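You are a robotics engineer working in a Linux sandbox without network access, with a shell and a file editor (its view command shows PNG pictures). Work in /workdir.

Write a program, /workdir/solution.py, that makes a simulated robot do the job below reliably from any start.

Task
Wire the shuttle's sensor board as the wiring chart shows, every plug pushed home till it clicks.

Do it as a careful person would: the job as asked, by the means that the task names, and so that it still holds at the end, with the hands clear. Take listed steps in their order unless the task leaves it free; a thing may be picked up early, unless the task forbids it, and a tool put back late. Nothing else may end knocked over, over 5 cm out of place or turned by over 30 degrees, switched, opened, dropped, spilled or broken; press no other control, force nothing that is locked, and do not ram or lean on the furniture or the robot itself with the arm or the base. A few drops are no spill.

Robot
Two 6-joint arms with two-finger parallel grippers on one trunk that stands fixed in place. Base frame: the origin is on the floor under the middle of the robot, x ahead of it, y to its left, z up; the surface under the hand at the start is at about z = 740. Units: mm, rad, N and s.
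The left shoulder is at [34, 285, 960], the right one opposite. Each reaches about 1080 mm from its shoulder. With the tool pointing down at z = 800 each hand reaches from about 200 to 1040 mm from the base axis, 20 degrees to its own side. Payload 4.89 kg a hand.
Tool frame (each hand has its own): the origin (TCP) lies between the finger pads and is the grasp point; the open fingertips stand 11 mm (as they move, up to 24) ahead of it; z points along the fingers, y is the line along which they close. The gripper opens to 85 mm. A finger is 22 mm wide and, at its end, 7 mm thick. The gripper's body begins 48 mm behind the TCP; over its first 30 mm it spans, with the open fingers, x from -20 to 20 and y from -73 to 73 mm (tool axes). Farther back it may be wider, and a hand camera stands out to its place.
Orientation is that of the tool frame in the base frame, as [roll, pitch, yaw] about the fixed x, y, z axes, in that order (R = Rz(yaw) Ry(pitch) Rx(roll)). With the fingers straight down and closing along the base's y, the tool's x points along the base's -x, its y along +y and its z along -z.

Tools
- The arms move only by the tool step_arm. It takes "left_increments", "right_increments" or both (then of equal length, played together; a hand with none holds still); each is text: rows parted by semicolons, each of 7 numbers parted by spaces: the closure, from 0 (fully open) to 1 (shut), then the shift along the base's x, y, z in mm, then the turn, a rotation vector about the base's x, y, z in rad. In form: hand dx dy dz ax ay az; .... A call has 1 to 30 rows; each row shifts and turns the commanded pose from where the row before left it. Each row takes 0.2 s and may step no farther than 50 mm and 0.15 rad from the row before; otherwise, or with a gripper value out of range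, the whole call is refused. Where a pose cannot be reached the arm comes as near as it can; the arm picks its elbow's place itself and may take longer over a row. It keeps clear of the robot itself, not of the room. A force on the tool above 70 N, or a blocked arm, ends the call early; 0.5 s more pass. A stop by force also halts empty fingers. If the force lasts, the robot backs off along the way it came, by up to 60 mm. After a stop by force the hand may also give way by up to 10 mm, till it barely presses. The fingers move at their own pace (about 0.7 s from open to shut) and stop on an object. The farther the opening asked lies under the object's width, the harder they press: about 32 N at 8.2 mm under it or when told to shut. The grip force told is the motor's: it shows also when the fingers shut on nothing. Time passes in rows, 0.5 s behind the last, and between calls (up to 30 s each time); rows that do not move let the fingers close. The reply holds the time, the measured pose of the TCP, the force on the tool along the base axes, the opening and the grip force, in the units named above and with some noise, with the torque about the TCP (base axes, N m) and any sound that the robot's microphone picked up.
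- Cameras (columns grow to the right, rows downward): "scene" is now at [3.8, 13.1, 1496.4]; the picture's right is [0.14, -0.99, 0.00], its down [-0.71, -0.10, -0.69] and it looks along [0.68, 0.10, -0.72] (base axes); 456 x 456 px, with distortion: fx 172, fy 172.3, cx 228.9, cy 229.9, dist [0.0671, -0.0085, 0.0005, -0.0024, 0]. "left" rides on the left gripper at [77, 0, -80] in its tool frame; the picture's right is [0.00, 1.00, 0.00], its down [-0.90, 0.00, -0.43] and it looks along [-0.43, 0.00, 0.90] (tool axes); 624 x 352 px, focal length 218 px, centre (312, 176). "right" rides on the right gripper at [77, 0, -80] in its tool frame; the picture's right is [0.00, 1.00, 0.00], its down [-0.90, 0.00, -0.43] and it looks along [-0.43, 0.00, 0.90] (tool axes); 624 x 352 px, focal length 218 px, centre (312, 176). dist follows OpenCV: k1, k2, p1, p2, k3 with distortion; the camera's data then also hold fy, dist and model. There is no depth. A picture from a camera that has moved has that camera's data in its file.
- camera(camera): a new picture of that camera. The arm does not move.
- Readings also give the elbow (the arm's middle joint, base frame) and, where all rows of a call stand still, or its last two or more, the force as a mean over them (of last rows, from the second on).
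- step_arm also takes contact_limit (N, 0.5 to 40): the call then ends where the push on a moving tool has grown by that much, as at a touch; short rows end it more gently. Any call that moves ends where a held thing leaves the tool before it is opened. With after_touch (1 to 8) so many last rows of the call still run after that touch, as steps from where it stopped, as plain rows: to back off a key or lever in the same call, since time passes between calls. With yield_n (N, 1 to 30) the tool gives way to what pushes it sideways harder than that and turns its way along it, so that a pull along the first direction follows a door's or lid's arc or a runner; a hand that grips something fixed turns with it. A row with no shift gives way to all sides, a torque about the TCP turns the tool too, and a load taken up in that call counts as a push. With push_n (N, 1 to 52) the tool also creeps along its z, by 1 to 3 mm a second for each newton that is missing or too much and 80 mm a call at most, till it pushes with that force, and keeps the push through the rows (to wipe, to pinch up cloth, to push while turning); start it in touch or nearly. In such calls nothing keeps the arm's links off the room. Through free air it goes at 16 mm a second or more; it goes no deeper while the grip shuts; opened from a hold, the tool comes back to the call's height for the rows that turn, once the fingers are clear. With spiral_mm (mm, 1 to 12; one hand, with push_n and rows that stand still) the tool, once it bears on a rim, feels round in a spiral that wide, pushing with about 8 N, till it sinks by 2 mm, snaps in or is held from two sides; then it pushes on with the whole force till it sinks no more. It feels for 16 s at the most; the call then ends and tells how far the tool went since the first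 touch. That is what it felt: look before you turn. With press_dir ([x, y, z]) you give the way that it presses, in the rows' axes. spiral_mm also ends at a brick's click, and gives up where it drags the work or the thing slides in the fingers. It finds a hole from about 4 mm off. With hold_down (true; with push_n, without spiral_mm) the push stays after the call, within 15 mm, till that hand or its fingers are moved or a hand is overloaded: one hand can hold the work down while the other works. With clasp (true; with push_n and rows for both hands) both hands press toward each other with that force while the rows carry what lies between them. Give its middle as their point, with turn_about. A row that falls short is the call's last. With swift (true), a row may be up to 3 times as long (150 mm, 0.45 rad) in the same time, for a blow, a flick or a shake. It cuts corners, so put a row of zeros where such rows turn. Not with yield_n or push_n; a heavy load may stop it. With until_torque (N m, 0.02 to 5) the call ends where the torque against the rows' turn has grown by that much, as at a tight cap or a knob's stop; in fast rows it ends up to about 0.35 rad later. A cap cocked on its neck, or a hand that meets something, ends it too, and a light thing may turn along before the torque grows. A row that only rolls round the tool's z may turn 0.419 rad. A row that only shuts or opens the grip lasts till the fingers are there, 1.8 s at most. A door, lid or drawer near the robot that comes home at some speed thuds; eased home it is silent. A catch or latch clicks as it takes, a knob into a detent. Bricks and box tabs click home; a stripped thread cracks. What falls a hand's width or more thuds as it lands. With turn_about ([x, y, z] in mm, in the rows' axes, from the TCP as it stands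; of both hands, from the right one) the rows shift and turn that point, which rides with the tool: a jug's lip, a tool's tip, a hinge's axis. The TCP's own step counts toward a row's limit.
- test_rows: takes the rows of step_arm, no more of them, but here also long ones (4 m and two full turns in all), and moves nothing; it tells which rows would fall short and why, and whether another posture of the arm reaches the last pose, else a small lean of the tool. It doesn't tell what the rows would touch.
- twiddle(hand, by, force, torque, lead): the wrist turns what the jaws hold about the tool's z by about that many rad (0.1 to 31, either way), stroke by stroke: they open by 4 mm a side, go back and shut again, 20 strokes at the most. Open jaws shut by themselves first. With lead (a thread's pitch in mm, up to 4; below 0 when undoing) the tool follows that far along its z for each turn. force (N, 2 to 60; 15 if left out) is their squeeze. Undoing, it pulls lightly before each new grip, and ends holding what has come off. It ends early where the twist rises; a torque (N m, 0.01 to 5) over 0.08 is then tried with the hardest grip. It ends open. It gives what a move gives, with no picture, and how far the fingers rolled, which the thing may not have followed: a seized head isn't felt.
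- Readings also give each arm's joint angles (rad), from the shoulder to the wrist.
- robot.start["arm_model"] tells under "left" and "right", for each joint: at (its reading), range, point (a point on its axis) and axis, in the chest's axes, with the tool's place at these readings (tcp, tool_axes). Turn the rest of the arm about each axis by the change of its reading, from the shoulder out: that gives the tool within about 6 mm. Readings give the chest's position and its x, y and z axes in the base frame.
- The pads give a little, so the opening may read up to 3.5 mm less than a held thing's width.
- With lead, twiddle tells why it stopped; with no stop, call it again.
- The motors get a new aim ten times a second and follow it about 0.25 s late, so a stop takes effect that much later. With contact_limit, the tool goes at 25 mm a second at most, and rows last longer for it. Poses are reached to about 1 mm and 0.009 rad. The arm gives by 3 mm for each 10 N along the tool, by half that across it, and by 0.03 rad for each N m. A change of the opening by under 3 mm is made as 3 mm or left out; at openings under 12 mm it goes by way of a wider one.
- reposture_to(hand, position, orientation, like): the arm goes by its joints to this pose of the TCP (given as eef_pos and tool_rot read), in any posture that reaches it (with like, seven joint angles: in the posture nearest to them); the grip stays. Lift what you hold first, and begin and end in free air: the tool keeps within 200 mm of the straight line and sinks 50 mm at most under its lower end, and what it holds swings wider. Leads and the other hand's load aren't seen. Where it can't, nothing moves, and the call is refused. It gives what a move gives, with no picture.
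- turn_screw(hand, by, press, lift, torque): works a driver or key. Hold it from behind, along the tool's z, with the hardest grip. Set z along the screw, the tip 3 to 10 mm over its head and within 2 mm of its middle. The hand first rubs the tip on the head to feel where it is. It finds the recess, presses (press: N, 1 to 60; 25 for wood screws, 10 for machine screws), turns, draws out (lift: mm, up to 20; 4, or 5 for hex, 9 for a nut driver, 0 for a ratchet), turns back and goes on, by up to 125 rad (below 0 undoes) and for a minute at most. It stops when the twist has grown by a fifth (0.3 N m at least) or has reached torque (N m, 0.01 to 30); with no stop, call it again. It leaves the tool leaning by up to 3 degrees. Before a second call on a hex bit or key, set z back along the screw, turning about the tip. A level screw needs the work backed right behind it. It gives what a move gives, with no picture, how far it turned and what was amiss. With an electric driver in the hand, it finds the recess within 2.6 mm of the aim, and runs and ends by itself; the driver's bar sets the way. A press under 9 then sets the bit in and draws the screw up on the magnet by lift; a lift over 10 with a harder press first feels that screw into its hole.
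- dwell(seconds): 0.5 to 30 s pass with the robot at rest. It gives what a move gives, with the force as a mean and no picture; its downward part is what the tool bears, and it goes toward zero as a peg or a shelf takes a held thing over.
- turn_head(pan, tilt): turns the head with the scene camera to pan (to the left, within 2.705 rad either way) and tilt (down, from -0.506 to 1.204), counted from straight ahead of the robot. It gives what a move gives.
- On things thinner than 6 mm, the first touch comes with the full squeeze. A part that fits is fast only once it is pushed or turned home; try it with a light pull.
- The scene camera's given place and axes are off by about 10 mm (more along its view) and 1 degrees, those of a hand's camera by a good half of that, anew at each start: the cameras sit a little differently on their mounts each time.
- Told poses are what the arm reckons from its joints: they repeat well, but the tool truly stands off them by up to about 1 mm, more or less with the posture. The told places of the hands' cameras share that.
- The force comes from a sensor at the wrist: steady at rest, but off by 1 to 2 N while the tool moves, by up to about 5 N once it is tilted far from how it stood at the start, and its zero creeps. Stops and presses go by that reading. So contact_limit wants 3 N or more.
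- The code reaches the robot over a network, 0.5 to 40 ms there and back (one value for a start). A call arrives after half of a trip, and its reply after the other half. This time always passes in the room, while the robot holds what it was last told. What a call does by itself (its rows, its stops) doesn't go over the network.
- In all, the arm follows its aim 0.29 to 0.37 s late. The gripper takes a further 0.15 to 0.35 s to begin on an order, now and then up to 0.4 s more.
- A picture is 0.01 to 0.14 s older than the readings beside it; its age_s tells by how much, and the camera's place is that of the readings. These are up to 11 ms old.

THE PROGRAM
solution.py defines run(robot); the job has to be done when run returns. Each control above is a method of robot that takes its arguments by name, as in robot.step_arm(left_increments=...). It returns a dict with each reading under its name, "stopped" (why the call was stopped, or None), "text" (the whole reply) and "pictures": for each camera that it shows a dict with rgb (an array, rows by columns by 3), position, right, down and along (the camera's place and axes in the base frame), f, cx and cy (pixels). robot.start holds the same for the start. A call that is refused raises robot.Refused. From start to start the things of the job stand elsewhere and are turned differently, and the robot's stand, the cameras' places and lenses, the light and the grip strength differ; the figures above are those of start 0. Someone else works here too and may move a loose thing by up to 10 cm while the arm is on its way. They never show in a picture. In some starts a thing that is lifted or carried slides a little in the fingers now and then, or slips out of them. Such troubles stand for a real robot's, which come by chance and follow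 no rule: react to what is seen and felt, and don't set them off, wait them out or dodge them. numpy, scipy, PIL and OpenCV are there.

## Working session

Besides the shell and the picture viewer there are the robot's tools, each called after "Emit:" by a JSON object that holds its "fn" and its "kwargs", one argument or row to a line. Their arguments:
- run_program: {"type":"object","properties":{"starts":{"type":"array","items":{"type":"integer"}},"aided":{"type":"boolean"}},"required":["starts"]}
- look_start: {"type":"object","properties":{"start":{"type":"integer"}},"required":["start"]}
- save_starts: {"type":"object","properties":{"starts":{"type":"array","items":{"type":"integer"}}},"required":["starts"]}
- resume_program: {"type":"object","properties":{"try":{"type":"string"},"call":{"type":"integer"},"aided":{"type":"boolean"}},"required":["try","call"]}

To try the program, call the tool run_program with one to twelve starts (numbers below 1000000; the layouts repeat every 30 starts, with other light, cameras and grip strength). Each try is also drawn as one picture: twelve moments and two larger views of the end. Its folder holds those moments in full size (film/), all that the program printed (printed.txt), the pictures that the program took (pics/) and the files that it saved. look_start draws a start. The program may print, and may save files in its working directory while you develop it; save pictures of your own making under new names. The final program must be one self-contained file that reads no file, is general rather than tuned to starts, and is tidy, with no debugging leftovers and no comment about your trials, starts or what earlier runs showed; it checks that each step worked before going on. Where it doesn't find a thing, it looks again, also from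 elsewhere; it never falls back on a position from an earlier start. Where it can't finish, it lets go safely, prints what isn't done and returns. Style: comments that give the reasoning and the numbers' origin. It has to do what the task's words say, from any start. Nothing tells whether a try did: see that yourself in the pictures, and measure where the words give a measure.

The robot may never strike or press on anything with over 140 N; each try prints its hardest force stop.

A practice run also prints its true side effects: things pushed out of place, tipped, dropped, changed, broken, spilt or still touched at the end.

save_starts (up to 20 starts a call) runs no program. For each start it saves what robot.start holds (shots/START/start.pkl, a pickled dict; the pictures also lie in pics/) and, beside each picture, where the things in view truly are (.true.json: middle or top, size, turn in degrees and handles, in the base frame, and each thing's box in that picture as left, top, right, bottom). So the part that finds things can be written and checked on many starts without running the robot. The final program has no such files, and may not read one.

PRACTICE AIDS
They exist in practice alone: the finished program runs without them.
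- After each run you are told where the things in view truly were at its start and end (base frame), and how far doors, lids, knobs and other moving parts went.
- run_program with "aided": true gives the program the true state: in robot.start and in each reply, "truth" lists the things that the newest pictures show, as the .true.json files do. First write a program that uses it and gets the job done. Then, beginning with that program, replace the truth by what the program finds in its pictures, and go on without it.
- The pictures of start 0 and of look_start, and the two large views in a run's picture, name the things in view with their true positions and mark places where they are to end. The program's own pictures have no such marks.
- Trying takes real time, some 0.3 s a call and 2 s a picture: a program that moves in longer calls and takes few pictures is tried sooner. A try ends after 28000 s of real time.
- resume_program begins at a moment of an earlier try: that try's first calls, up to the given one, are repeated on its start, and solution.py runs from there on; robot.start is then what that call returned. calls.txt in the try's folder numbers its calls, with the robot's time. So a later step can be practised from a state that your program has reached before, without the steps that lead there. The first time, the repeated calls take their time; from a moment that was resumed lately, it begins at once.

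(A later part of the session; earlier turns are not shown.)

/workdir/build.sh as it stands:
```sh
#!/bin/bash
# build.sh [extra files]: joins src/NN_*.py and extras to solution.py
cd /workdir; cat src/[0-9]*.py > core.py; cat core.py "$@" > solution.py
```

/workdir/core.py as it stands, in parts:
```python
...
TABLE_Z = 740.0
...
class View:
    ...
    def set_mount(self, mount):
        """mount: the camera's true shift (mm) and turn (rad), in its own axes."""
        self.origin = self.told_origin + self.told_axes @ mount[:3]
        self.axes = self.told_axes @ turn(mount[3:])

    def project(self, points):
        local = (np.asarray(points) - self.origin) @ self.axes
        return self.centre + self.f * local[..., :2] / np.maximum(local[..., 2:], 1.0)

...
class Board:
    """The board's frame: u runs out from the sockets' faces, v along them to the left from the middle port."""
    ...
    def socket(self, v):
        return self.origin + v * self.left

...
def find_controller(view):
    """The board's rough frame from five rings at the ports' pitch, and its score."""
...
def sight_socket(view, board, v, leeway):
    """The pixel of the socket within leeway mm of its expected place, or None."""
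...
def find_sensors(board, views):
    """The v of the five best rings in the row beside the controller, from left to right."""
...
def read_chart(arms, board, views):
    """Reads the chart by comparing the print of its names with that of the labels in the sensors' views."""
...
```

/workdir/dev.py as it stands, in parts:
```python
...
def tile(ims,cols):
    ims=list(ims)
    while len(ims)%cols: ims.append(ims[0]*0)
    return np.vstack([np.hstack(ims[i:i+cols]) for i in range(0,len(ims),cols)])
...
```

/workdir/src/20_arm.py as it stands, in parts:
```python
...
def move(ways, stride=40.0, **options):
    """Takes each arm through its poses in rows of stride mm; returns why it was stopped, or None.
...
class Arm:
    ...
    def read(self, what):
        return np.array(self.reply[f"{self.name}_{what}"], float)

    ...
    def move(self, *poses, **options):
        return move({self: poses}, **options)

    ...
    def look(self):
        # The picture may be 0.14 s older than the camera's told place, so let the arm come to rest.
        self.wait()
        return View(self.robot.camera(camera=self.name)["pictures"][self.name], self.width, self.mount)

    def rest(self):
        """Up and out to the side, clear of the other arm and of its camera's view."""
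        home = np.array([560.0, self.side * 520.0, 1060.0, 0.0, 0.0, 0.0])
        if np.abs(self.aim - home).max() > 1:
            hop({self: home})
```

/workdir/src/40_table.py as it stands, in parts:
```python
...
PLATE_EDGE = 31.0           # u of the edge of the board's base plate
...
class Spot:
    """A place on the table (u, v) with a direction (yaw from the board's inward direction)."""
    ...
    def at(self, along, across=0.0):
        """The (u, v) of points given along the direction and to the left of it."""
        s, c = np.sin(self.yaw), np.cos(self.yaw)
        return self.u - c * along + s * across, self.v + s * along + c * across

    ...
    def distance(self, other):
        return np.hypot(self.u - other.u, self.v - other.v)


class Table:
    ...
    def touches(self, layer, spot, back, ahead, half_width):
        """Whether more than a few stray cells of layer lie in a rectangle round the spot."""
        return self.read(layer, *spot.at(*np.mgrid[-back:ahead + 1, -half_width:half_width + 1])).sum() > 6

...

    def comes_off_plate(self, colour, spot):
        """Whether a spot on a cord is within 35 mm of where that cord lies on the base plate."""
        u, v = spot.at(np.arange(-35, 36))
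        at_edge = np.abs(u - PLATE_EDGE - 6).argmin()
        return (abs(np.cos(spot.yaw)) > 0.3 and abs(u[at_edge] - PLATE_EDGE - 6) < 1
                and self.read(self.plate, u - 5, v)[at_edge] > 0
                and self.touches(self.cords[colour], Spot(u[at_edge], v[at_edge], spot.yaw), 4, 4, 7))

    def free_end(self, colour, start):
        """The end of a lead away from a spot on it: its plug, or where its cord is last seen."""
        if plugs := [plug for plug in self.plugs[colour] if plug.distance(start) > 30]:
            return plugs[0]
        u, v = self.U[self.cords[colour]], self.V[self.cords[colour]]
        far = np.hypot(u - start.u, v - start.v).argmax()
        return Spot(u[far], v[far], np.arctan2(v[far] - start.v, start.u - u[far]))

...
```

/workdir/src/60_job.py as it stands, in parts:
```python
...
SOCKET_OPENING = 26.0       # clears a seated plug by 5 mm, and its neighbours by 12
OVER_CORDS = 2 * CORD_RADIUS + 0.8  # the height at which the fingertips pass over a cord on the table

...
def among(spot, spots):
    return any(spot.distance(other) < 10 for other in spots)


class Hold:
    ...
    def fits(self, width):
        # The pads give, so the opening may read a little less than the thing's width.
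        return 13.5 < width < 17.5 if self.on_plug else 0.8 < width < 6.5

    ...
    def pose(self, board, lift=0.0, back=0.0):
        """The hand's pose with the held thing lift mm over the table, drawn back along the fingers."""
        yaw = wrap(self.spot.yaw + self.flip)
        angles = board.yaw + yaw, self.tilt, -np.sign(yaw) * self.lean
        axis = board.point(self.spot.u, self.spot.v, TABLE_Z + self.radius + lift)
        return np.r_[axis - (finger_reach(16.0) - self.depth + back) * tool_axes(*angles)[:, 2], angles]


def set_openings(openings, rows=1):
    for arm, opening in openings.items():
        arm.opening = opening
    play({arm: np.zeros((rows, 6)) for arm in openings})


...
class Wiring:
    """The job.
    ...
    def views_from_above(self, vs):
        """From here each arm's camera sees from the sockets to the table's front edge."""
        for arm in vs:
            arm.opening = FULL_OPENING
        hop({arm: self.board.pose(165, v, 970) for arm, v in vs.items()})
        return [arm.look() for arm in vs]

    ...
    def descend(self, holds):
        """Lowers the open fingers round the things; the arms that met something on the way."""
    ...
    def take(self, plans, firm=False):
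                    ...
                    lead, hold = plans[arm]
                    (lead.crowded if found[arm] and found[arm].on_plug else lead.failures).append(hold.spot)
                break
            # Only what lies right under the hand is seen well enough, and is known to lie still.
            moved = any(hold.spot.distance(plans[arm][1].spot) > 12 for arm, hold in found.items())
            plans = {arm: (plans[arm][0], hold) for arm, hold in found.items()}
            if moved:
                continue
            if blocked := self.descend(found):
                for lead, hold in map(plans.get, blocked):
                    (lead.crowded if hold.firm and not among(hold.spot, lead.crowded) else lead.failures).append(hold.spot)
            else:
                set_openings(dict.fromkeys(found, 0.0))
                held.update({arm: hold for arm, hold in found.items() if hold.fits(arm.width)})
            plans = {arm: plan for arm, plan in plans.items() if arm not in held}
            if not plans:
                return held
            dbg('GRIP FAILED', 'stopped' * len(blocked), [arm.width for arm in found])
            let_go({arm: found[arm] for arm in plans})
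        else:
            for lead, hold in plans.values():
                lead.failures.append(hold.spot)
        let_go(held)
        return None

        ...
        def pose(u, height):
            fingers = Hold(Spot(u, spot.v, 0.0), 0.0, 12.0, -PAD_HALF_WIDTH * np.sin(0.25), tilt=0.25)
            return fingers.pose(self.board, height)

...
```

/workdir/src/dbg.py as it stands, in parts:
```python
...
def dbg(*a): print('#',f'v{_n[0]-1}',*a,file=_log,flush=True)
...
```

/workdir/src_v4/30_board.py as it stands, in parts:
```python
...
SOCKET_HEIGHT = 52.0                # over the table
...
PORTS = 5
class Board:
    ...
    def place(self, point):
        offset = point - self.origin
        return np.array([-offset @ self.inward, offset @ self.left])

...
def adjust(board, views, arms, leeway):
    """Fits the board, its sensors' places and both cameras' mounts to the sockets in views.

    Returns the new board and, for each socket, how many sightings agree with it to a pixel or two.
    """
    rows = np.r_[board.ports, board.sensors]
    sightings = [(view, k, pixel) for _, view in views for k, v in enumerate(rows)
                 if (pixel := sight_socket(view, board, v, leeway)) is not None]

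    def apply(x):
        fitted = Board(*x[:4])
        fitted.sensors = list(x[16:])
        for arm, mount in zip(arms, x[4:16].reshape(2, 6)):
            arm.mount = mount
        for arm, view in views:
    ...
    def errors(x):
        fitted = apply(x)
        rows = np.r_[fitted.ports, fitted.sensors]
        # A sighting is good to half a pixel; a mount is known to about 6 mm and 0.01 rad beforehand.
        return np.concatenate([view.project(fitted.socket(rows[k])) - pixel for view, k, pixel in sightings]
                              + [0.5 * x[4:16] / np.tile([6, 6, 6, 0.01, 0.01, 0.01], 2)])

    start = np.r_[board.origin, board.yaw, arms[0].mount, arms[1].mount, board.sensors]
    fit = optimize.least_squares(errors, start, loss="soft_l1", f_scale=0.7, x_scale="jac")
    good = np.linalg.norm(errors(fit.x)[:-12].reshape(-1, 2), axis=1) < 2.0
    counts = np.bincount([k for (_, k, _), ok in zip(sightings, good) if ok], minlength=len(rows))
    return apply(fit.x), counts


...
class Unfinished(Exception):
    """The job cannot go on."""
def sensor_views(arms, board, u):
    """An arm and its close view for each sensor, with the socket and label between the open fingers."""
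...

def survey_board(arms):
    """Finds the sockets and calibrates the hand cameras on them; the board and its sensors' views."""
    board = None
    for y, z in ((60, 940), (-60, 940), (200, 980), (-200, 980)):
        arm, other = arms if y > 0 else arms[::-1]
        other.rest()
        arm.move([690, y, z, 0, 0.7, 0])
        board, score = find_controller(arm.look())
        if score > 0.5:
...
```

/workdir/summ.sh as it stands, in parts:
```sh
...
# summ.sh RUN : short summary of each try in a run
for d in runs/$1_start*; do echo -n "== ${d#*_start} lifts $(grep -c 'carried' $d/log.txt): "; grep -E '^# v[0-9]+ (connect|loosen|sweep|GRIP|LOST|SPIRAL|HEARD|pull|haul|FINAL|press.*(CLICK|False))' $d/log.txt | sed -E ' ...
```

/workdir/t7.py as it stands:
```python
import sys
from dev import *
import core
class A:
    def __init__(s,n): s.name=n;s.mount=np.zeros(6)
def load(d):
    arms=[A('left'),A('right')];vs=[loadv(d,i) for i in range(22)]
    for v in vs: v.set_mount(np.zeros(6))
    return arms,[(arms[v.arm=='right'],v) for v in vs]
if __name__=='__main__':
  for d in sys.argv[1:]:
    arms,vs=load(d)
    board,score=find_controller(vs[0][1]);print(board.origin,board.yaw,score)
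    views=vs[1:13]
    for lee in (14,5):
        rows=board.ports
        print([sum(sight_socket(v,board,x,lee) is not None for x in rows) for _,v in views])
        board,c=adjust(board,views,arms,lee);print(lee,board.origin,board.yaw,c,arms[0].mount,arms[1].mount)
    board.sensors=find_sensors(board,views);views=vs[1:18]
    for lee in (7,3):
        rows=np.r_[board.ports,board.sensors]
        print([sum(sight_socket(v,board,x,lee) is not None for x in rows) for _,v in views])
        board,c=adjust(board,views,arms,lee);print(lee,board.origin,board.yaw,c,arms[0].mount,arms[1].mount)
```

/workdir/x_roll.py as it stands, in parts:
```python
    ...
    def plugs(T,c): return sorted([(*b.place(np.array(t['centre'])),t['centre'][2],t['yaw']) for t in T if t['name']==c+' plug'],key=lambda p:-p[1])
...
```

View /workdir/view/a.png

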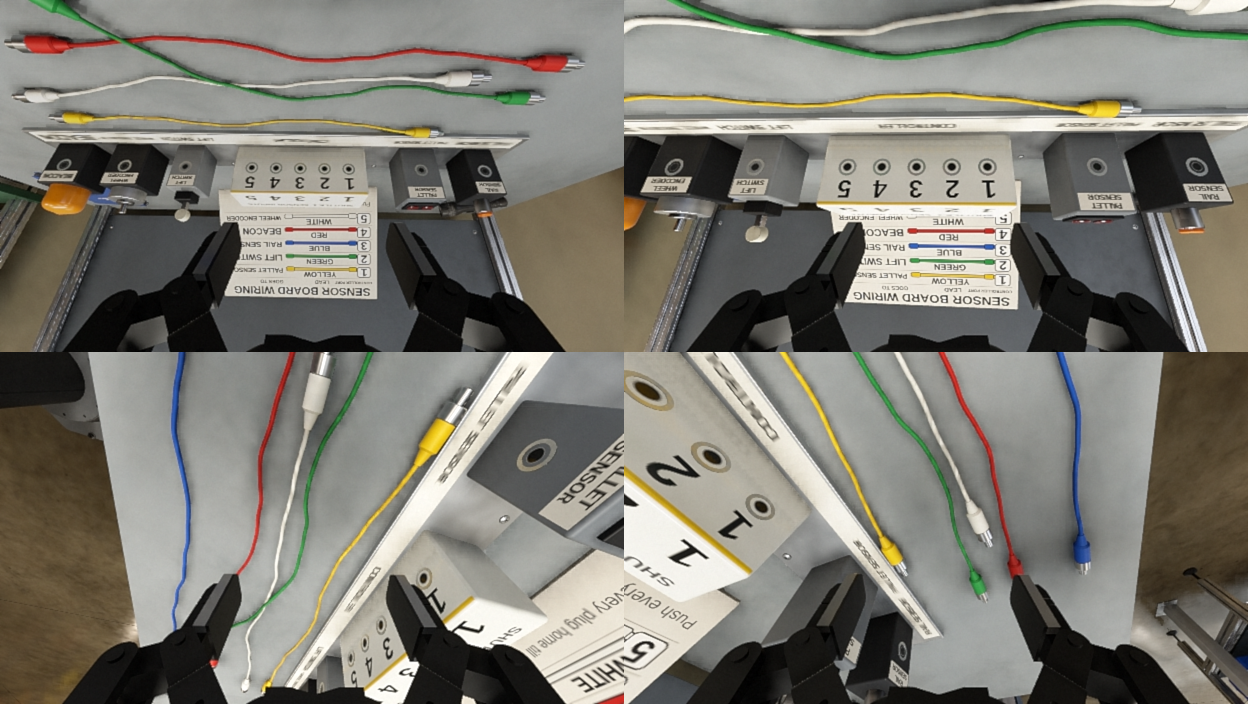

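```bash
cd /workdir; cat > t8.py <<'E'
import sys,multiprocessing as mp
from t7 import *
def adjust2(board, views, arms, leeway, zs=1.5):
    rows = np.r_[board.ports, board.sensors]
    sightings = [(view, k, pixel) for _, view in views for k, v in enumerate(rows)
                 if (pixel := sight_socket(view, board, v, leeway)) is not None]
    def apply(x):
        fitted = Board(*x[:4]); fitted.sensors = list(x[16:])
        for arm, mount in zip(arms, x[4:16].reshape(2, 6)): arm.mount = mount
        for arm, view in ALL: view.set_mount(arm.mount)
        return fitted
    def errors(x):
        fitted = apply(x); rows = np.r_[fitted.ports, fitted.sensors]
        return np.concatenate([view.project(fitted.socket(rows[k])) - pixel for view, k, pixel in sightings]
                              + [0.5 * x[4:16] / np.tile([6, 6, 6, 0.01, 0.01, 0.01], 2),[0.5*(x[2]-792)/zs]])
    start = np.r_[board.origin, board.yaw, arms[0].mount, arms[1].mount, board.sensors]
    fit = optimize.least_squares(errors, start, loss="soft_l1", f_scale=0.7, x_scale="jac")
    e=np.linalg.norm(errors(fit.x)[:-13].reshape(-1, 2), axis=1)
    C=np.linalg.inv(fit.jac.T@fit.jac)*.25
    return apply(fit.x), [(v,k) for (v,k,_),x in zip(sightings,e) if x<2],e,np.sqrt(np.diag(C))
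def one(d):
    global ALL
    arms,vs=load(d);ALL=vs;out=[]
    board,score=find_controller(vs[0][1])
    front=[vs[i] for i in (1,5,6,7,11,12)];views=vs[1:13]
    err=lambda b:(b.origin-[890,round((b.origin[1]+10)/50)*50-10,792]).round(1)
    out.append(err(board))
    for lee in (14,5): board,g,e,s=adjust2(board,front,arms,lee)
    out.append(err(board))
    board.sensors=find_sensors(board,front)
    board,g,e,s=adjust2(board,front,arms,7)
    out.append(err(board))
    for lee in (14,7): board,g,e,s=adjust2(board,views,arms,lee)
    out.append(err(board))
    for lee in (5,3): board,g,e,s=adjust2(board,vs[1:18],arms,lee)
    out.append(err(board))
    return d[5:]+' '+' '.join(str(x) for x in out)+f' side {[sum(v is vs[i][1] for v,k in g) for i in (2,4,8,10)]} bad {(e>2).sum()} rms {np.sqrt(np.mean(e[e<2]**2)):.2f} sd {s[:3].round(1)} {s[4:7].round(1)}'
if __name__=='__main__':
    with mp.Pool(6) as p:
        for r in p.imap(one,sorted(glob.glob('runs/024_start*')+glob.glob('runs/020_start*'))): print(r)
E
nproc; OMP_NUM_THREADS=1 python3 t8.py
```

```text
2
020_start105 [-10.  -2.   0.] [ 0.4 -1.9 -0.3] [ 0.4 -2.4 -0.1] [ 0.6 -0.1  0.7] [ 0.5 -0.5  0.8] side [0, 2, 1, 2] bad 0 rms 0.24 sd [0.2 0.2 0.4] [0.6 0.6 0.4]
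020_start115 [11.  4.  0.] [ 3.5  4.6 -0.1] [-0.6  4.5  0.1] [-0.1  0.3  0.1] [-0.   0.2 -0.2] side [1, 2, 1, 2] bad 0 rms 0.39 sd [0.2 0.2 0.4] [0.5 0.5 0.3]
020_start136 [-4.  5.  0.] [ 2.3 -0.4  0.2] [-0.2 -1.1  0.4] [-0.5  0.9  0.2] [-0.4  0.2  0. ] side [0, 2, 0, 2] bad 0 rms 0.38 sd [0.2 0.3 0.4] [0.7 0.6 0.4]
020_start146 [-7.  1.  0.] [-9.8 -0.4  0.4] [-2.2 -0.5  0.1] [-0.2 -0.5  0.4] [-0.2 -0.1  0.2] side [0, 1, 0, 1] bad 0 rms 0.31 sd [0.3 0.3 0.5] [0.6 0.7 0.4]
020_start167 [ 5. -1.  0.] [ 4.4 -0.7 -0.2] [-0.7 -0.6  0. ] [-0.2 -0.6 -0.2] [-0.1 -0.7 -0.1] side [1, 2, 1, 2] bad 0 rms 0.32 sd [0.2 0.2 0.4] [0.5 0.5 0.3]
020_start198 [-7.  2.  0.] [-0.9  2.  -0.4] [-0.2  1.8 -0.2] [-0.3 -1.9  0.2] [-0.1 -1.6  0.7] side [1, 2, 0, 0] bad 1 rms 0.22 sd [0.2 0.3 0.5] [0.6 0.5 0.4]
020_start260 [5. 6. 0.] [ 4.2  4.5 -0. ] [0.2 3.9 0.3] [-0.2  0.  -0.2] [ 0.   0.1 -0.8] side [0, 2, 1, 2] bad 0 rms 0.39 sd [0.2 0.3 0.4] [0.6 0.6 0.4]
020_start291 [8. 1. 0.] [ 0.6 -0.2  0. ] [-0.3 -0.4  0.2] [0.4 0.3 0.8] [0.6 0.2 0.3] side [1, 2, 1, 2] bad 0 rms 0.37 sd [0.2 0.3 0.4] [0.5 0.6 0.3]
020_start322 [-4.  6.  0.] [-2.   3.3  0.1] [-0.6  3.1  0.3] [-0.5  0.  -0.3] [-0.4 -0.  -0.4] side [0, 1, 2, 2] bad 0 rms 0.23 sd [0.2 0.2 0.4] [0.6 0.7 0.4]
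020_start43 [-4.  1.  0.] [-4.   0.1 -0.1] [ 0.9 -0.1 -0.1] [ 1.1  0.1 -0.1] [1.1 0.1 0.2] side [0, 1, 1, 2] bad 0 rms 0.24 sd [0.2 0.2 0.4] [0.6 0.6 0.4]
020_start74 [-4. -1.  0.] [-3.7 -6.6  0.2] [ 1.3 -6.1  0.5] [ 1.2 -0.7  0.1] [ 1.3 -0.1 -0.4] side [0, 2, 0, 2] bad 0 rms 0.32 sd [0.2 0.2 0.4] [0.6 0.6 0.4]
020_start83 [ 2. -2.  0.] [ 4.2 -2.2 -0.2] [ 1.4 -2.3  0.2] [ 1.2 -0.3  0.1] [ 1.3 -0.3 -0.2] side [1, 2, 1, 2] bad 0 rms 0.26 sd [0.2 0.2 0.4] [0.5 0.5 0.3]
024_start30 [ 5. -7.  0.] [-0.9 -2.3  0.4] [ 0.6 -2.6  0.3] [ 0.7 -0.7 -0.2] [ 0.7 -0.7 -0.2] side [1, 2, 1, 1] bad 0 rms 0.22 sd [0.2 0.2 0.4] [0.5 0.5 0.3]
024_start31 [-4. -4.  0.] [ 0.9 -4.5 -0.3] [ 1.1 -4.  -0.2] [0.6 1.1 0.1] [ 0.8  0.6 -0.4] side [1, 2, 0, 2] bad 0 rms 0.28 sd [0.2 0.3 0.4] [0.6 0.5 0.4]
024_start36 [5. 9. 0.] [4.2 3.8 0.1] [-1.1  3.2  0.4] [-0.6 -0.  -0.3] [-0.6 -0.2 -0.3] side [0, 2, 1, 2] bad 0 rms 0.25 sd [0.2 0.2 0.4] [0.5 0.6 0.3]
024_start38 [-10.   4.   0.] [-1.9  0.7  0.1] [ 0.3  0.1 -0. ] [-0.9  0.8 -0.8] [-0.9  0.4 -0.5] side [0, 1, 1, 2] bad 0 rms 0.20 sd [0.2 0.3 0.5] [0.6 0.7 0.4]
024_start40 [5. 4. 0.] [-2.  -0.3 -0. ] [ 1.6 -0.8  0.2] [ 0.6  0.3 -0.5] [ 0.5  0.6 -0.5] side [0, 2, 1, 2] bad 0 rms 0.29 sd [0.2 0.2 0.4] [0.6 0.6 0.4]
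024_start41 [-1.  5.  0.] [ 8.2  0.2 -0.1] [ 0.5 -0.1  0.3] [0.3 0.3 0.5] [0.4 0.1 0.3] side [1, 2, 1, 2] bad 0 rms 0.38 sd [0.2 0.2 0.4] [0.6 0.5 0.3]
024_start48 [11.  2.  0.] [14.5  0.5 -0.2] [1.5 0.8 0.7] [ 0.3  0.3 -0.1] [0.3 0.2 0. ] side [1, 2, 1, 2] bad 0 rms 0.33 sd [0.2 0.2 0.3] [0.5 0.5 0.3]
024_start49 [-7. -2.  0.] [-6.  -3.5  0.1] [-1.4 -3.6  0.3] [ 0.  -0.9  0.6] [ 0.1 -0.9  0.4] side [0, 1, 1, 1] bad 0 rms 0.23 sd [0.2 0.3 0.5] [0.6 0.6 0.4]
024_start52 [17. 11.  0.] [-6.   0.3  0.5] [-0.8  0.6  0.5] [-0.3  0.6  0.7] [-0.3  0.5  0.3] side [1, 2, 0, 2] bad 0 rms 0.41 sd [0.2 0.2 0.3] [0.5 0.5 0.3]
024_start57 [-1.  1.  0.] [-1.1  5.5 -0. ] [-0.8  5.6  0.1] [ 0.5 -0.8  0.5] [ 0.4 -0.9  0.4] side [0, 2, 1, 2] bad 0 rms 0.42 sd [0.2 0.2 0.4] [0.6 0.6 0.4]
024_start58 [11. -2.  0.] [ 1.9 -0.7  0.1] [ 0.7 -0.6  0.1] [-0.7  0.3  0.3] [-0.6  0.3  0.1] side [1, 2, 1, 2] bad 0 rms 0.26 sd [0.2 0.2 0.4] [0.5 0.5 0.3]
024_start59 [ 5. -3.  0.] [-9.   1.5  0.3] [-0.3  1.2  0.3] [ 0.6 -0.1  0. ] [ 0.6 -0.1 -0. ] side [0, 1, 1, 1] bad 0 rms 0.24 sd [0.2 0.3 0.4] [0.6 0.7 0.4]
```

```bash
cd /workdir; for s in 57 49; do grep '^#' runs/024_start$s/log.txt | grep -A9 -m1 -E 'connect (red|blue) -?[0-9]+ \((27|4),' | cut -c1-200; done; grep '^#' runs/024_start52/log.txt | sed -n 3,12p | cut -c1-250; grep '^#' runs/024_start52/log.txt | grep -E 'SPIRAL|LOST' | cut -c1-200
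python3 - <<'E'
import re,cv2,numpy as np
ims=[]
for s,pat in ((57,r'connect red -?\d+ \(27,'),(49,r'connect blue -?\d+ \(4,'),(59,r'connect red -?\d+ \(29,'),(30,r'connect red -?\d+ \(40,')):
    L=open(f'runs/024_start{s}/log.txt').read().split('\n')
    i=[k for k,l in enumerate(L) if re.search(pat,l)][0]
    m=[int(l.split()[3]) for l in L[:i] if ' map ' in l][-1]
    im=cv2.imread(f'runs/024_start{s}/m{m:02d}.jpg');ims.append(im[:,:740] if s==49 else im[:,740:])
cv2.imwrite('view/a.png',np.vstack([np.hstack(ims[:2]),np.hstack(ims[2:])]))
E
```

```text
# v128 connect red -390 (27,-470,-1.17) None
# v128 loosen red (27,-470,-1.17)
# v129 take red cord(47,-422,-1.08)/d-7.5r0.30 -> cord(47,-422,-1.13)/d-7.5r0.30
# v129 GRIP FAILED  [0.0]
# v130 take red cord(47,-422,-1.13)/d-7.5r0.30 -> cord(47,-422,-1.13)/d-7.5r0.30
# v130 GRIP FAILED  [0.0]
# v131 take red cord(47,-422,-1.13)/d-7.5r0.30 -> cord(47,-422,-1.13)/d-7.5r0.30
# v131 GRIP FAILED  [0.0]
# v132 take red cord(47,-422,-1.13)/d-7.5r0.30 -> cord(47,-422,-1.13)/d-7.5r0.30
# v132 GRIP FAILED  [0.0]
# v104 connect blue 305 (4,416,0.97) None
# v104 loosen blue (4,416,0.97)
# v105 take blue cord(47,357,0.89)/d-7.5r0.30 -> cord(50,352,0.93)/d-6.8r0.25
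# v105 GRIP FAILED  [0.0]
# v106 take blue cord(50,352,0.93)/d-6.8r0.25 -> cord(49,350,0.92)/d-7.5r0.30
# v106 GRIP FAILED  [0.0]
# v107 take blue cord(49,350,0.92)/d-7.5r0.30 -> cord(49,351,0.94)/d-7.5r0.30
# v107 GRIP FAILED  [0.0]
# v108 take blue cord(49,351,0.94)/d-7.5r0.30 -> cord(49,351,0.93)/d-7.5r0.30
# v108 GRIP FAILED  [0.0]
# v26 map 0 {'r': [(219,322,1.62), (190,-192,-1.50)], 'y': [(78,134,1.58), (58,-380,-1.50)], 'g': [(130,296,1.54), (124,-216,-1.64)], 'b': [(253,106,1.69), (186,-402,-1.42)], 'w': [(135,-384,-1.54)]}
# v26 lanes {'yellow': [(185,575,1.57), (185,60,-1.57)], 'blue': [(95,535,1.57), (95,20,-1.57)], 'green': [(204,-60,1.57), (204,-575,-1.57)], 'white': [(150,-60,1.57), (150,-575,-1.57)], 'red': [(95,-135,1.57), (95,-650,-1.57)]}
# v26 covers {'wy': 2.3, 'wg': 3.6} movers {'white': 0}
# v27 take white cord(45,63,0.82)/d-7.5r0.30 -> cord(49,63,0.89)/d-6.8r0.25
# v28 take white plug(135,-384,-1.54)/d7.0r0.00 -> plug(135,-387,-1.55)/d7.0r0.00
# v28 carried [(150,-111,1.57), (150,-575,-1.57)] 6.0 None [3.1, 15.7]
# v32 map 1 {'r': [(218,319,1.61), (190,-192,-1.50)], 'y': [(78,135,1.58), (58,-377,-1.50)], 'g': [(54,293,1.35), (107,-214,-1.48)], 'b': [(253,106,1.70), (186,-402,-1.42)], 'w': [(144,-54,1.52), (189,-573,-1.67)]}
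# v32 covers {} movers {'green': 19, 'white': -30}
# v33 take white plug(144,-54,1.52)/d7.0r0.00 -> plug(148,-54,1.56)/d7.0r0.00
# v34 take white plug(189,-573,-1.67)/d7.0r0.00 -> plug(190,-576,-1.71)/d7.0r0.00
# v80 SPIRAL yellow 199.89764515856885 1 [27.416 -1.011 -0.901] [-2.1 -0.4 -0.4]
# v83 SPIRAL blue 0.0 1 [26.033 -1.113 -0.401] [-1.  -0.2 -0.2]
# v89 SPIRAL green 40.0 0 [12.289 -0.013 -4.301] [-6.4 -3.6 -1.3]
# v89 LOST None 15.7
# v94 SPIRAL green 40.0 1 [26.289 -1.213 -0.901] [-2.1  0.2  1.1]
# v101 SPIRAL green -190.0525366761707 1 [25.063 -1.261  0.299] [-0.5  0.6  0.1]
# v104 SPIRAL white -80.0 1 [28.119 -1.513 -0.801] [-2.8 -1.2 -0.6]
# v107 SPIRAL white -289.720280933093 1 [25.022 -1.093  0.199] [-0.8 -0.2  0.9]
# v110 SPIRAL red -40.0 1 [27.176 -1.013 -0.701] [-2.   0.2  0. ]
# v115 SPIRAL red -389.71043409902114 1 [25.98  -1.303 -0.401] [-0.6  0.3  0.5]
```

View /workdir/view/a.png

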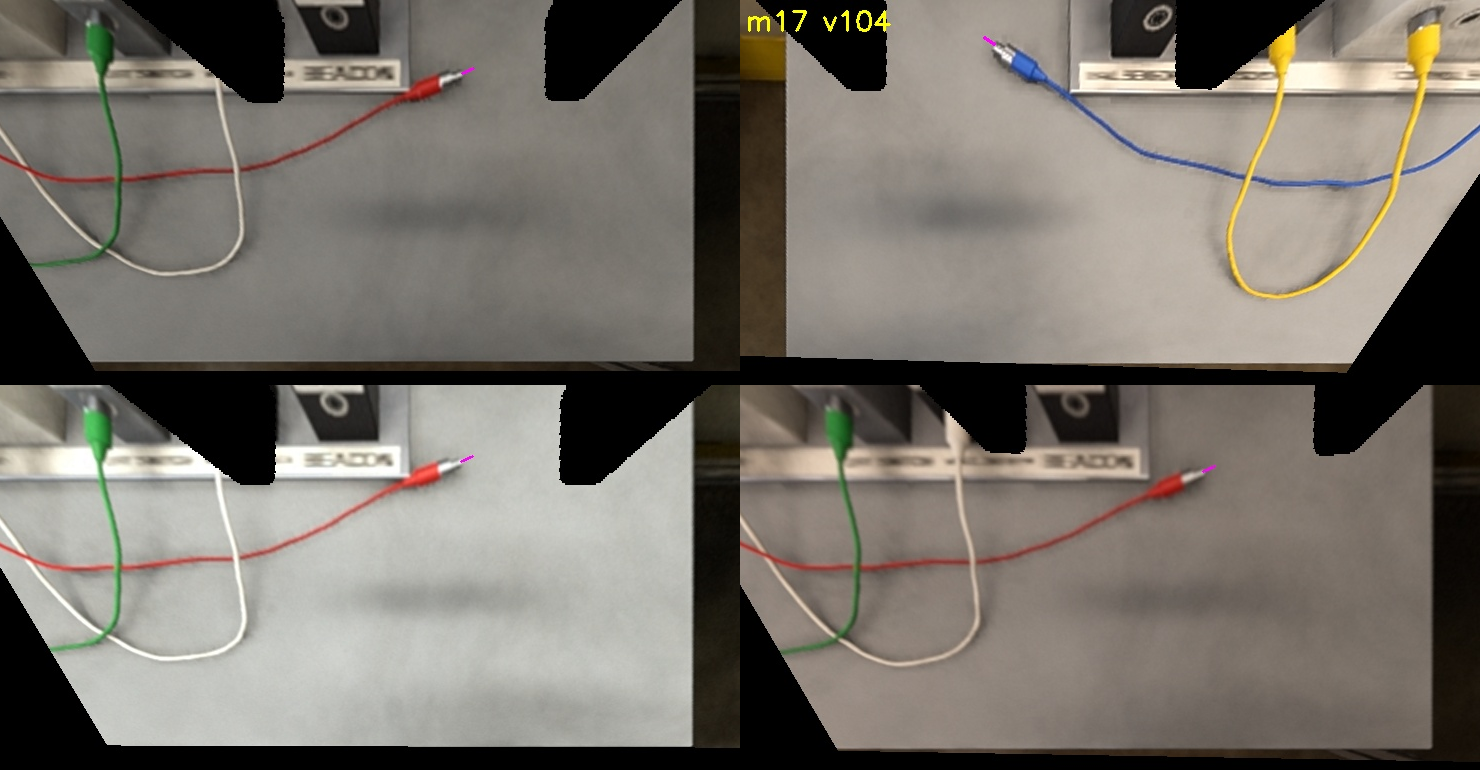

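```bash
cd /workdir; python3 - <<'E'
def rep(a,b,n=1):
    global s
    assert s.count(a)==n,(s.count(a),a)
    s=s.replace(a,b)
p='src/30_board.py';s=open(p).read()
rep('''    Returns the new board and, for each socket, how many sightings agree with it to a pixel or two.
    """
    rows = np.r_[board.ports, board.sensors]
''','''    Returns the new board, and the view and socket number of each sighting that agrees with it.
    """
    for arm, view in views:
        view.set_mount(arm.mount)
    rows = np.r_[board.ports, board.sensors]
''')
rep('''        # A sighting is good to half a pixel; a mount is known to about 6 mm and 0.01 rad beforehand.
        return np.concatenate([view.project(fitted.socket(rows[k])) - pixel for view, k, pixel in sightings]
                              + [0.5 * x[4:16] / np.tile([6, 6, 6, 0.01, 0.01, 0.01], 2)])
''','''        # A sighting is good to half a pixel. Known beforehand are the mounts, to about 6 mm and
        # 0.01 rad, and the sockets' height, to 1.5 mm.
        known = np.r_[x[4:16] / np.tile([6, 6, 6, 0.01, 0.01, 0.01], 2), (x[2] - TABLE_Z - SOCKET_HEIGHT) / 1.5]
        return np.concatenate([view.project(fitted.socket(rows[k])) - pixel for view, k, pixel in sightings]
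                              + [0.5 * known])
''')
rep('''    good = np.linalg.norm(errors(fit.x)[:-12].reshape(-1, 2), axis=1) < 2.0
    counts = np.bincount([k for (_, k, _), ok in zip(sightings, good) if ok], minlength=len(rows))
    return apply(fit.x), counts
''','''    misses = np.linalg.norm(fit.fun[:2 * len(sightings)].reshape(-1, 2), axis=1)
    return apply(fit.x), [(view, k) for (view, k, _), miss in zip(sightings, misses) if miss < 2.0]
''')
i=s.index('def survey_board')
s=s[:i]+'''def rough_board(arms):
    """The board's frame to some 15 mm, from one look at its controller."""
    for y, z in ((60, 940), (-60, 940), (200, 980), (-200, 980)):
        arm, other = arms if y > 0 else arms[::-1]
        other.rest()
        arm.move([690, y, z, 0, 0.7, 0])
        board, score = find_controller(arm.look())
        if score > 0.5:
            return board
    raise Unfinished("the controller's ports were not found")


def survey_board(arms):
    """Finds the sockets and calibrates the hand cameras on them; the board and its sensors' views."""
    board, frontal, turned = rough_board(arms), [], []
    for extra in (0.0, 30.0, -15.0):
        for arm, other in (arms, arms[::-1]):
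            other.rest()
            # Views from the front show the sockets best; those turned to either side, as in
            # picking plugs, tell the camera's mount from the board's place.
            for u, v, z, yaw, tilt in ((120, 20, 880, 0, 0.8), (100, 10, 875, 0.6, 0.7), (130, 140, 860, 1.2, 0.15),
                                       (80, 170, 900, 0, 0.1), (130, 90, 860, -1.2, 0.15), (100, 170, 875, -0.6, 0.7),
                                       (120, 220, 880, 0, 0.8), (120, 360, 880, 0, 0.6)):
                arm.move(board.pose(u + extra, arm.side * (v + extra), z, arm.side * yaw, tilt))
                (turned if yaw else frontal).append((arm, arm.look()))
        # The frontal views err alike, so they are matched first, and guide the search in the others.
        board.sensors = []
        for leeway in (14, 5):
            board, _ = adjust(board, frontal, arms, leeway)
        board.sensors = find_sensors(board, frontal)
        board, _ = adjust(board, frontal, arms, 7)
        frontal += sensor_views(arms, board, 55 + abs(extra))
        for leeway in (14, 7, 3):
            board, agreed = adjust(board, frontal + turned, arms, leeway)
        sockets = np.bincount([k for _, k in agreed], minlength=2 * PORTS)
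        sideways = [sum((arm, view) in turned for view, _ in agreed) for arm in arms]
        dbg('survey', board.origin.round(1), sockets, sideways, [sum(v is w for w, _ in agreed) for _, v in turned])
        if sockets.min() >= 2 and min(sideways) >= 6:
            return board, frontal[-PORTS:]
    raise Unfinished("the sockets could not be measured")

'''
open(p,'w').write(s)

p='src/40_table.py';s=open(p).read()
i=s.index('    def comes_off_plate');j=s.index('    def free_end')
s=s[:i]+'''    def comes_off_plate(self, colour, spot):
        """Whether a cord runs from this spot onto the base plate within 35 mm, and no plug shows there."""
        u, v = spot.at(np.arange(-35, 36))
        k = np.abs(u - PLATE_EDGE - 6).argmin()
        return (abs(u[k] - PLATE_EDGE - 6) < 1 and self.read(self.plate, u - 5, v)[k] > 0
                and self.touches(self.cords[colour], Spot(u[k], v[k], spot.yaw), 4, 4, 7)
                and all(plug.distance(spot) > 150 for plug in self.plugs[colour]))

'''+s[j:]
open(p,'w').write(s)

p='src/60_job.py';s=open(p).read()
rep('''            if blocked := self.descend(found):
                for lead, hold in map(plans.get, blocked):
                    (lead.crowded if hold.firm and not among(hold.spot, lead.crowded) else lead.failures).append(hold.spot)
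            else:
                set_openings(dict.fromkeys(found, 0.0))
                held.update({arm: hold for arm, hold in found.items() if hold.fits(arm.width)})
            plans = {arm: plan for arm, plan in plans.items() if arm not in held}
            if not plans:
                return held
            dbg('GRIP FAILED', 'stopped' * len(blocked), [arm.width for arm in found])
''','''            if not (failed := self.descend(found)):
                set_openings(dict.fromkeys(found, 0.0))
                failed = [arm for arm, hold in found.items() if not hold.fits(arm.width)]
                held.update({arm: hold for arm, hold in found.items() if arm not in failed})
            if not failed:
                return held
            dbg('GRIP FAILED', [(arm.opening, arm.width) for arm in failed])
            # The next try is a shallower one, or one farther along the cord.
            for lead, hold in map(plans.get, failed):
                (lead.crowded if hold.firm and not among(hold.spot, lead.crowded) else lead.failures).append(hold.spot)
            plans = {arm: plan for arm, plan in plans.items() if arm not in held}
''')
rep('''        """From here each arm's camera sees from the sockets to the table's front edge."""
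''','''        """From here each arm's camera sees from the sockets to the table's front edge."""
        if self.arms[0].reply["time"] > TIME_LIMIT:
            raise Unfinished("the leads will not come right")
''')
rep('''OVER_CORDS =''','''TIME_LIMIT = 3300.0         # s, some three times what the job takes
OVER_CORDS =''')
open(p,'w').write(s)
E
cat > x_survey.py <<'E'

def run(robot):
    job=Wiring(robot)
    job.board,views=survey_board(job.arms)
    rows=read_chart(job.arms,job.board,views)
    _pickle.dump((job.board.origin,job.board.yaw,job.board.sensors),open('board.pkl','wb'))
E
./build.sh src/dbg.py x_survey.py; sed -i 's/s\/GRIP FAILED stopped.\*\/TOUCH\//s\/GRIP FAILED.*\/GF\//; s/(connect|loosen/(lift off|connect|loosen/' summ.sh
```

```text
(no output)
```

Emit:
{"fn": "run_program", "kwargs": {
  "starts": [48,52,41,74],
  "aided": true
}}

```text
start 48: the program ran to its end; ended at 83 s after 72 calls; force stops 0; side effects: none; picture: runs/025_start48/film.png
truly, at the start (base frame, mm): blue lead middle [650.0, 49.0, 743.0]; blue plug middle [652.0, 312.0, 748.0], turned 2.0 degrees; blue plug middle [642.0, -214.0, 748.0], turned 175.0 degrees; yellow lead middle [836.0, -30.0, 743.0]; yellow plug middle [848.0, 233.0, 748.0], turned 175.0 degrees; yellow plug middle [825.0, -292.0, 748.0], turned 0.0 degrees; green lead middle [761.0, 59.0, 744.0]; green plug middle [774.0, 318.0, 748.0], turned 4.0 degrees; green plug middle [662.0, -166.0, 753.0], turned 96.0 degrees; white lead middle [762.0, -34.0, 743.0]; white plug middle [746.0, 229.0, 748.0], turned -179.0 degrees; white plug middle [782.0, -296.0, 748.0], turned 6.0 degrees; red lead middle [719.0, 48.0, 743.0]; red plug middle [726.0, 311.0, 748.0], turned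 176.0 degrees; red plug middle [713.0, -214.0, 748.0], turned 1.0 degrees
truly, at the end (base frame, mm): blue lead middle [650.0, 49.0, 743.0]; blue plug middle [652.0, 312.0, 748.0], turned 2.0 degrees; blue plug middle [642.0, -214.0, 748.0], turned 175.0 degrees; yellow lead middle [836.0, -30.0, 743.0]; yellow plug middle [848.0, 233.0, 748.0], turned 175.0 degrees; yellow plug middle [825.0, -292.0, 748.0], turned 0.0 degrees; green lead middle [761.0, 59.0, 744.0]; green plug middle [662.0, -166.0, 753.0], turned 96.0 degrees; white lead middle [762.0, -34.0, 743.0]; white plug middle [746.0, 229.0, 748.0], turned -179.0 degrees; white plug middle [782.0, -296.0, 748.0], turned 6.0 degrees; red lead middle [719.0, 48.0, 743.0]; red plug middle [713.0, -214.0, 748.0], turned 1.0 degrees; wiring chart middle [1201.0, 24.0, 873.0], turned -85.0 degrees

start 52: the program ran to its end; ended at 85 s after 72 calls; force stops 0; side effects: none; picture: runs/025_start52/film.png
truly, at the start (base frame, mm): blue lead middle [669.0, -9.0, 743.0]; blue plug middle [636.0, 252.0, 748.0], turned -175.0 degrees; blue plug middle [704.0, -270.0, 748.0], turned 10.0 degrees; yellow lead middle [820.0, 18.0, 743.0]; yellow plug middle [810.0, 281.0, 748.0], turned 180.0 degrees; yellow plug middle [831.0, -245.0, 748.0], turned 5.0 degrees; green lead middle [766.0, 180.0, 743.0]; green plug middle [759.0, 442.0, 748.0], turned 177.0 degrees; green plug middle [764.0, -82.0, 748.0], turned -3.0 degrees; white lead middle [768.0, 9.0, 745.0]; white plug middle [867.0, 246.0, 756.0], turned 144.0 degrees; white plug middle [754.0, -248.0, 748.0], turned 3.0 degrees; red lead middle [685.0, 204.0, 743.0]; red plug middle [671.0, 467.0, 748.0], turned -179.0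 degrees; red plug middle [700.0, -58.0, 748.0], turned 6.0 degrees
truly, at the end (base frame, mm): blue lead middle [669.0, -9.0, 743.0]; blue plug middle [636.0, 252.0, 748.0], turned -175.0 degrees; blue plug middle [704.0, -270.0, 748.0], turned 10.0 degrees; yellow lead middle [820.0, 18.0, 743.0]; yellow plug middle [810.0, 281.0, 748.0], turned 180.0 degrees; yellow plug middle [831.0, -245.0, 748.0], turned 5.0 degrees; green lead middle [766.0, 180.0, 743.0]; green plug middle [759.0, 442.0, 748.0], turned 177.0 degrees; green plug middle [764.0, -82.0, 748.0], turned -3.0 degrees; white lead middle [768.0, 9.0, 745.0]; white plug middle [867.0, 246.0, 756.0], turned 144.0 degrees; white plug middle [754.0, -248.0, 748.0], turned 3.0 degrees; red lead middle [685.0, 204.0, 743.0]; red plug middle [671.0, 467.0, 748.0], turned -179.0 degrees; red plug middle [700.0, -58.0, 748.0], turned 6.0 degrees; wiring chart middle [1102.0, 236.0, 873.0], turned -89.0 degrees

start 41: the program ran to its end; ended at 83 s after 72 calls; force stops 0; side effects: none; picture: runs/025_start41/film.png
truly, at the start (base frame, mm): blue lead middle [681.0, -111.0, 743.0]; blue plug middle [673.0, 152.0, 748.0], turned 179.0 degrees; blue plug middle [689.0, -374.0, 748.0], turned 4.0 degrees; yellow lead middle [815.0, -73.0, 743.0]; yellow plug middle [825.0, 190.0, 748.0], turned 177.0 degrees; yellow plug middle [804.0, -336.0, 748.0], turned 0.0 degrees; green lead middle [845.0, 58.0, 743.0]; green plug middle [847.0, 321.0, 748.0], turned 177.0 degrees; green plug middle [845.0, -205.0, 748.0], turned 2.0 degrees; white lead middle [768.0, -69.0, 743.0]; white plug middle [737.0, 178.0, 748.0], turned -158.0 degrees; white plug middle [756.0, -321.0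, 748.0], turned 10.0 degrees; red lead middle [736.0, 18.0, 744.0]; red plug middle [693.0, 269.0, 748.0], turned 170.0 degrees; red plug middle [771.0, -239.0, 748.0], turned 2.0 degrees
truly, at the end (base frame, mm): blue lead middle [681.0, -111.0, 743.0]; blue plug middle [673.0, 152.0, 748.0], turned 179.0 degrees; blue plug middle [689.0, -374.0, 748.0], turned 4.0 degrees; yellow lead middle [815.0, -73.0, 743.0]; yellow plug middle [825.0, 190.0, 748.0], turned 177.0 degrees; yellow plug middle [804.0, -336.0, 748.0], turned 0.0 degrees; green lead middle [845.0, 58.0, 743.0]; green plug middle [847.0, 321.0, 748.0], turned 177.0 degrees; green plug middle [845.0, -205.0, 748.0], turned 2.0 degrees; white lead middle [768.0, -69.0, 743.0]; white plug middle [737.0, 178.0, 748.0], turned -158.0 degrees; white plug middle [756.0, -321.0, 748.0], turned 10.0 degrees; red lead middle [736.0, 18.0, 744.0]; red plug middle [693.0, 269.0, 748.0], turned 170.0 degrees; red plug middle [771.0, -239.0, 748.0], turned 2.0 degrees; wiring chart middle [1104.0, 43.0, 873.0], turned -90.0 degrees

start 74: the program ran to its end; ended at 83 s after 72 calls; force stops 0; side effects: none; picture: runs/025_start74/film.png
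truly, at the start (base frame, mm): blue lead middle [640.0, -101.0, 743.0]; blue plug middle [660.0, 161.0, 748.0], turned 173.0 degrees; blue plug middle [622.0, -364.0, 748.0], turned -2.0 degrees; yellow lead middle [830.0, -65.0, 743.0]; yellow plug middle [826.0, 198.0, 748.0], turned 179.0 degrees; yellow plug middle [836.0, -328.0, 748.0], turned 4.0 degrees; green lead middle [845.0, 11.0, 743.0]; green plug middle [841.0, 274.0, 748.0], turned 179.0 degrees; green plug middle [851.0, -252.0, 748.0], turned 3.0 degrees; white lead middle [751.0, 27.0, 743.0]; white plug middle [750.0, 290.0, 748.0], turned 178.0 degrees; white plug middle [753.0, -236.0, 748.0], turned 3.0 degrees; red lead middle [710.0, -28.0, 743.0]; red plug middle [706.0, 235.0, 748.0], turned 179.0 degrees; red plug middle [716.0, -290.0, 748.0], turned 4.0 degrees
truly, at the end (base frame, mm): blue lead middle [640.0, -101.0, 743.0]; blue plug middle [660.0, 161.0, 748.0], turned 173.0 degrees; blue plug middle [622.0, -364.0, 748.0], turned -2.0 degrees; yellow lead middle [830.0, -65.0, 743.0]; yellow plug middle [826.0, 198.0, 748.0], turned 179.0 degrees; yellow plug middle [836.0, -328.0, 748.0], turned 4.0 degrees; green lead middle [845.0, 11.0, 743.0]; green plug middle [841.0, 274.0, 748.0], turned 179.0 degrees; green plug middle [851.0, -252.0, 748.0], turned 3.0 degrees; white lead middle [751.0, 27.0, 743.0]; white plug middle [750.0, 290.0, 748.0], turned 178.0 degrees; white plug middle [753.0, -236.0, 748.0], turned 3.0 degrees; red lead middle [710.0, -28.0, 743.0]; red plug middle [706.0, 235.0, 748.0], turned 179.0 degrees; red plug middle [716.0, -290.0, 748.0], turned 4.0 degrees; wiring chart middle [1141.0, 56.0, 873.0], turned -85.0 degrees
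```

```bash
cd /workdir; grep -h 'survey' runs/025_start*/log.txt; grep -c 'fell short' runs/025_start*/log.txt; grep -h -i 'stopped' runs/025_start*/log.txt | head -3
```

```text
# v21 survey [890.4  40.2 792.2] [ 9  8  8  8  9  5  9 10  6  5] [12, 12] [5, 2, 1, 4, 5, 2, 1, 4]
# v21 survey [890.5  40.1 791.7] [ 8  8  7  8  9  5  9 10  6  5] [12, 12] [5, 2, 1, 4, 5, 2, 1, 4]
# v21 survey [889.8 140.7 792.3] [8 9 9 8 9 5 9 9 6 5] [13, 10] [5, 2, 2, 4, 5, 2, 0, 3]
# v21 survey [891.1  39.9 792.1] [9 8 9 9 9 5 8 9 6 5] [11, 12] [5, 2, 0, 4, 5, 2, 0, 5]
runs/025_start41/log.txt:0
runs/025_start48/log.txt:0
runs/025_start52/log.txt:0
runs/025_start74/log.txt:0
```

```bash
cd /workdir; ./build.sh src/dbg.py; rm -rf runs/024_start48/pics runs/01[0-4]_*/pics
```

```text
(no output)
```

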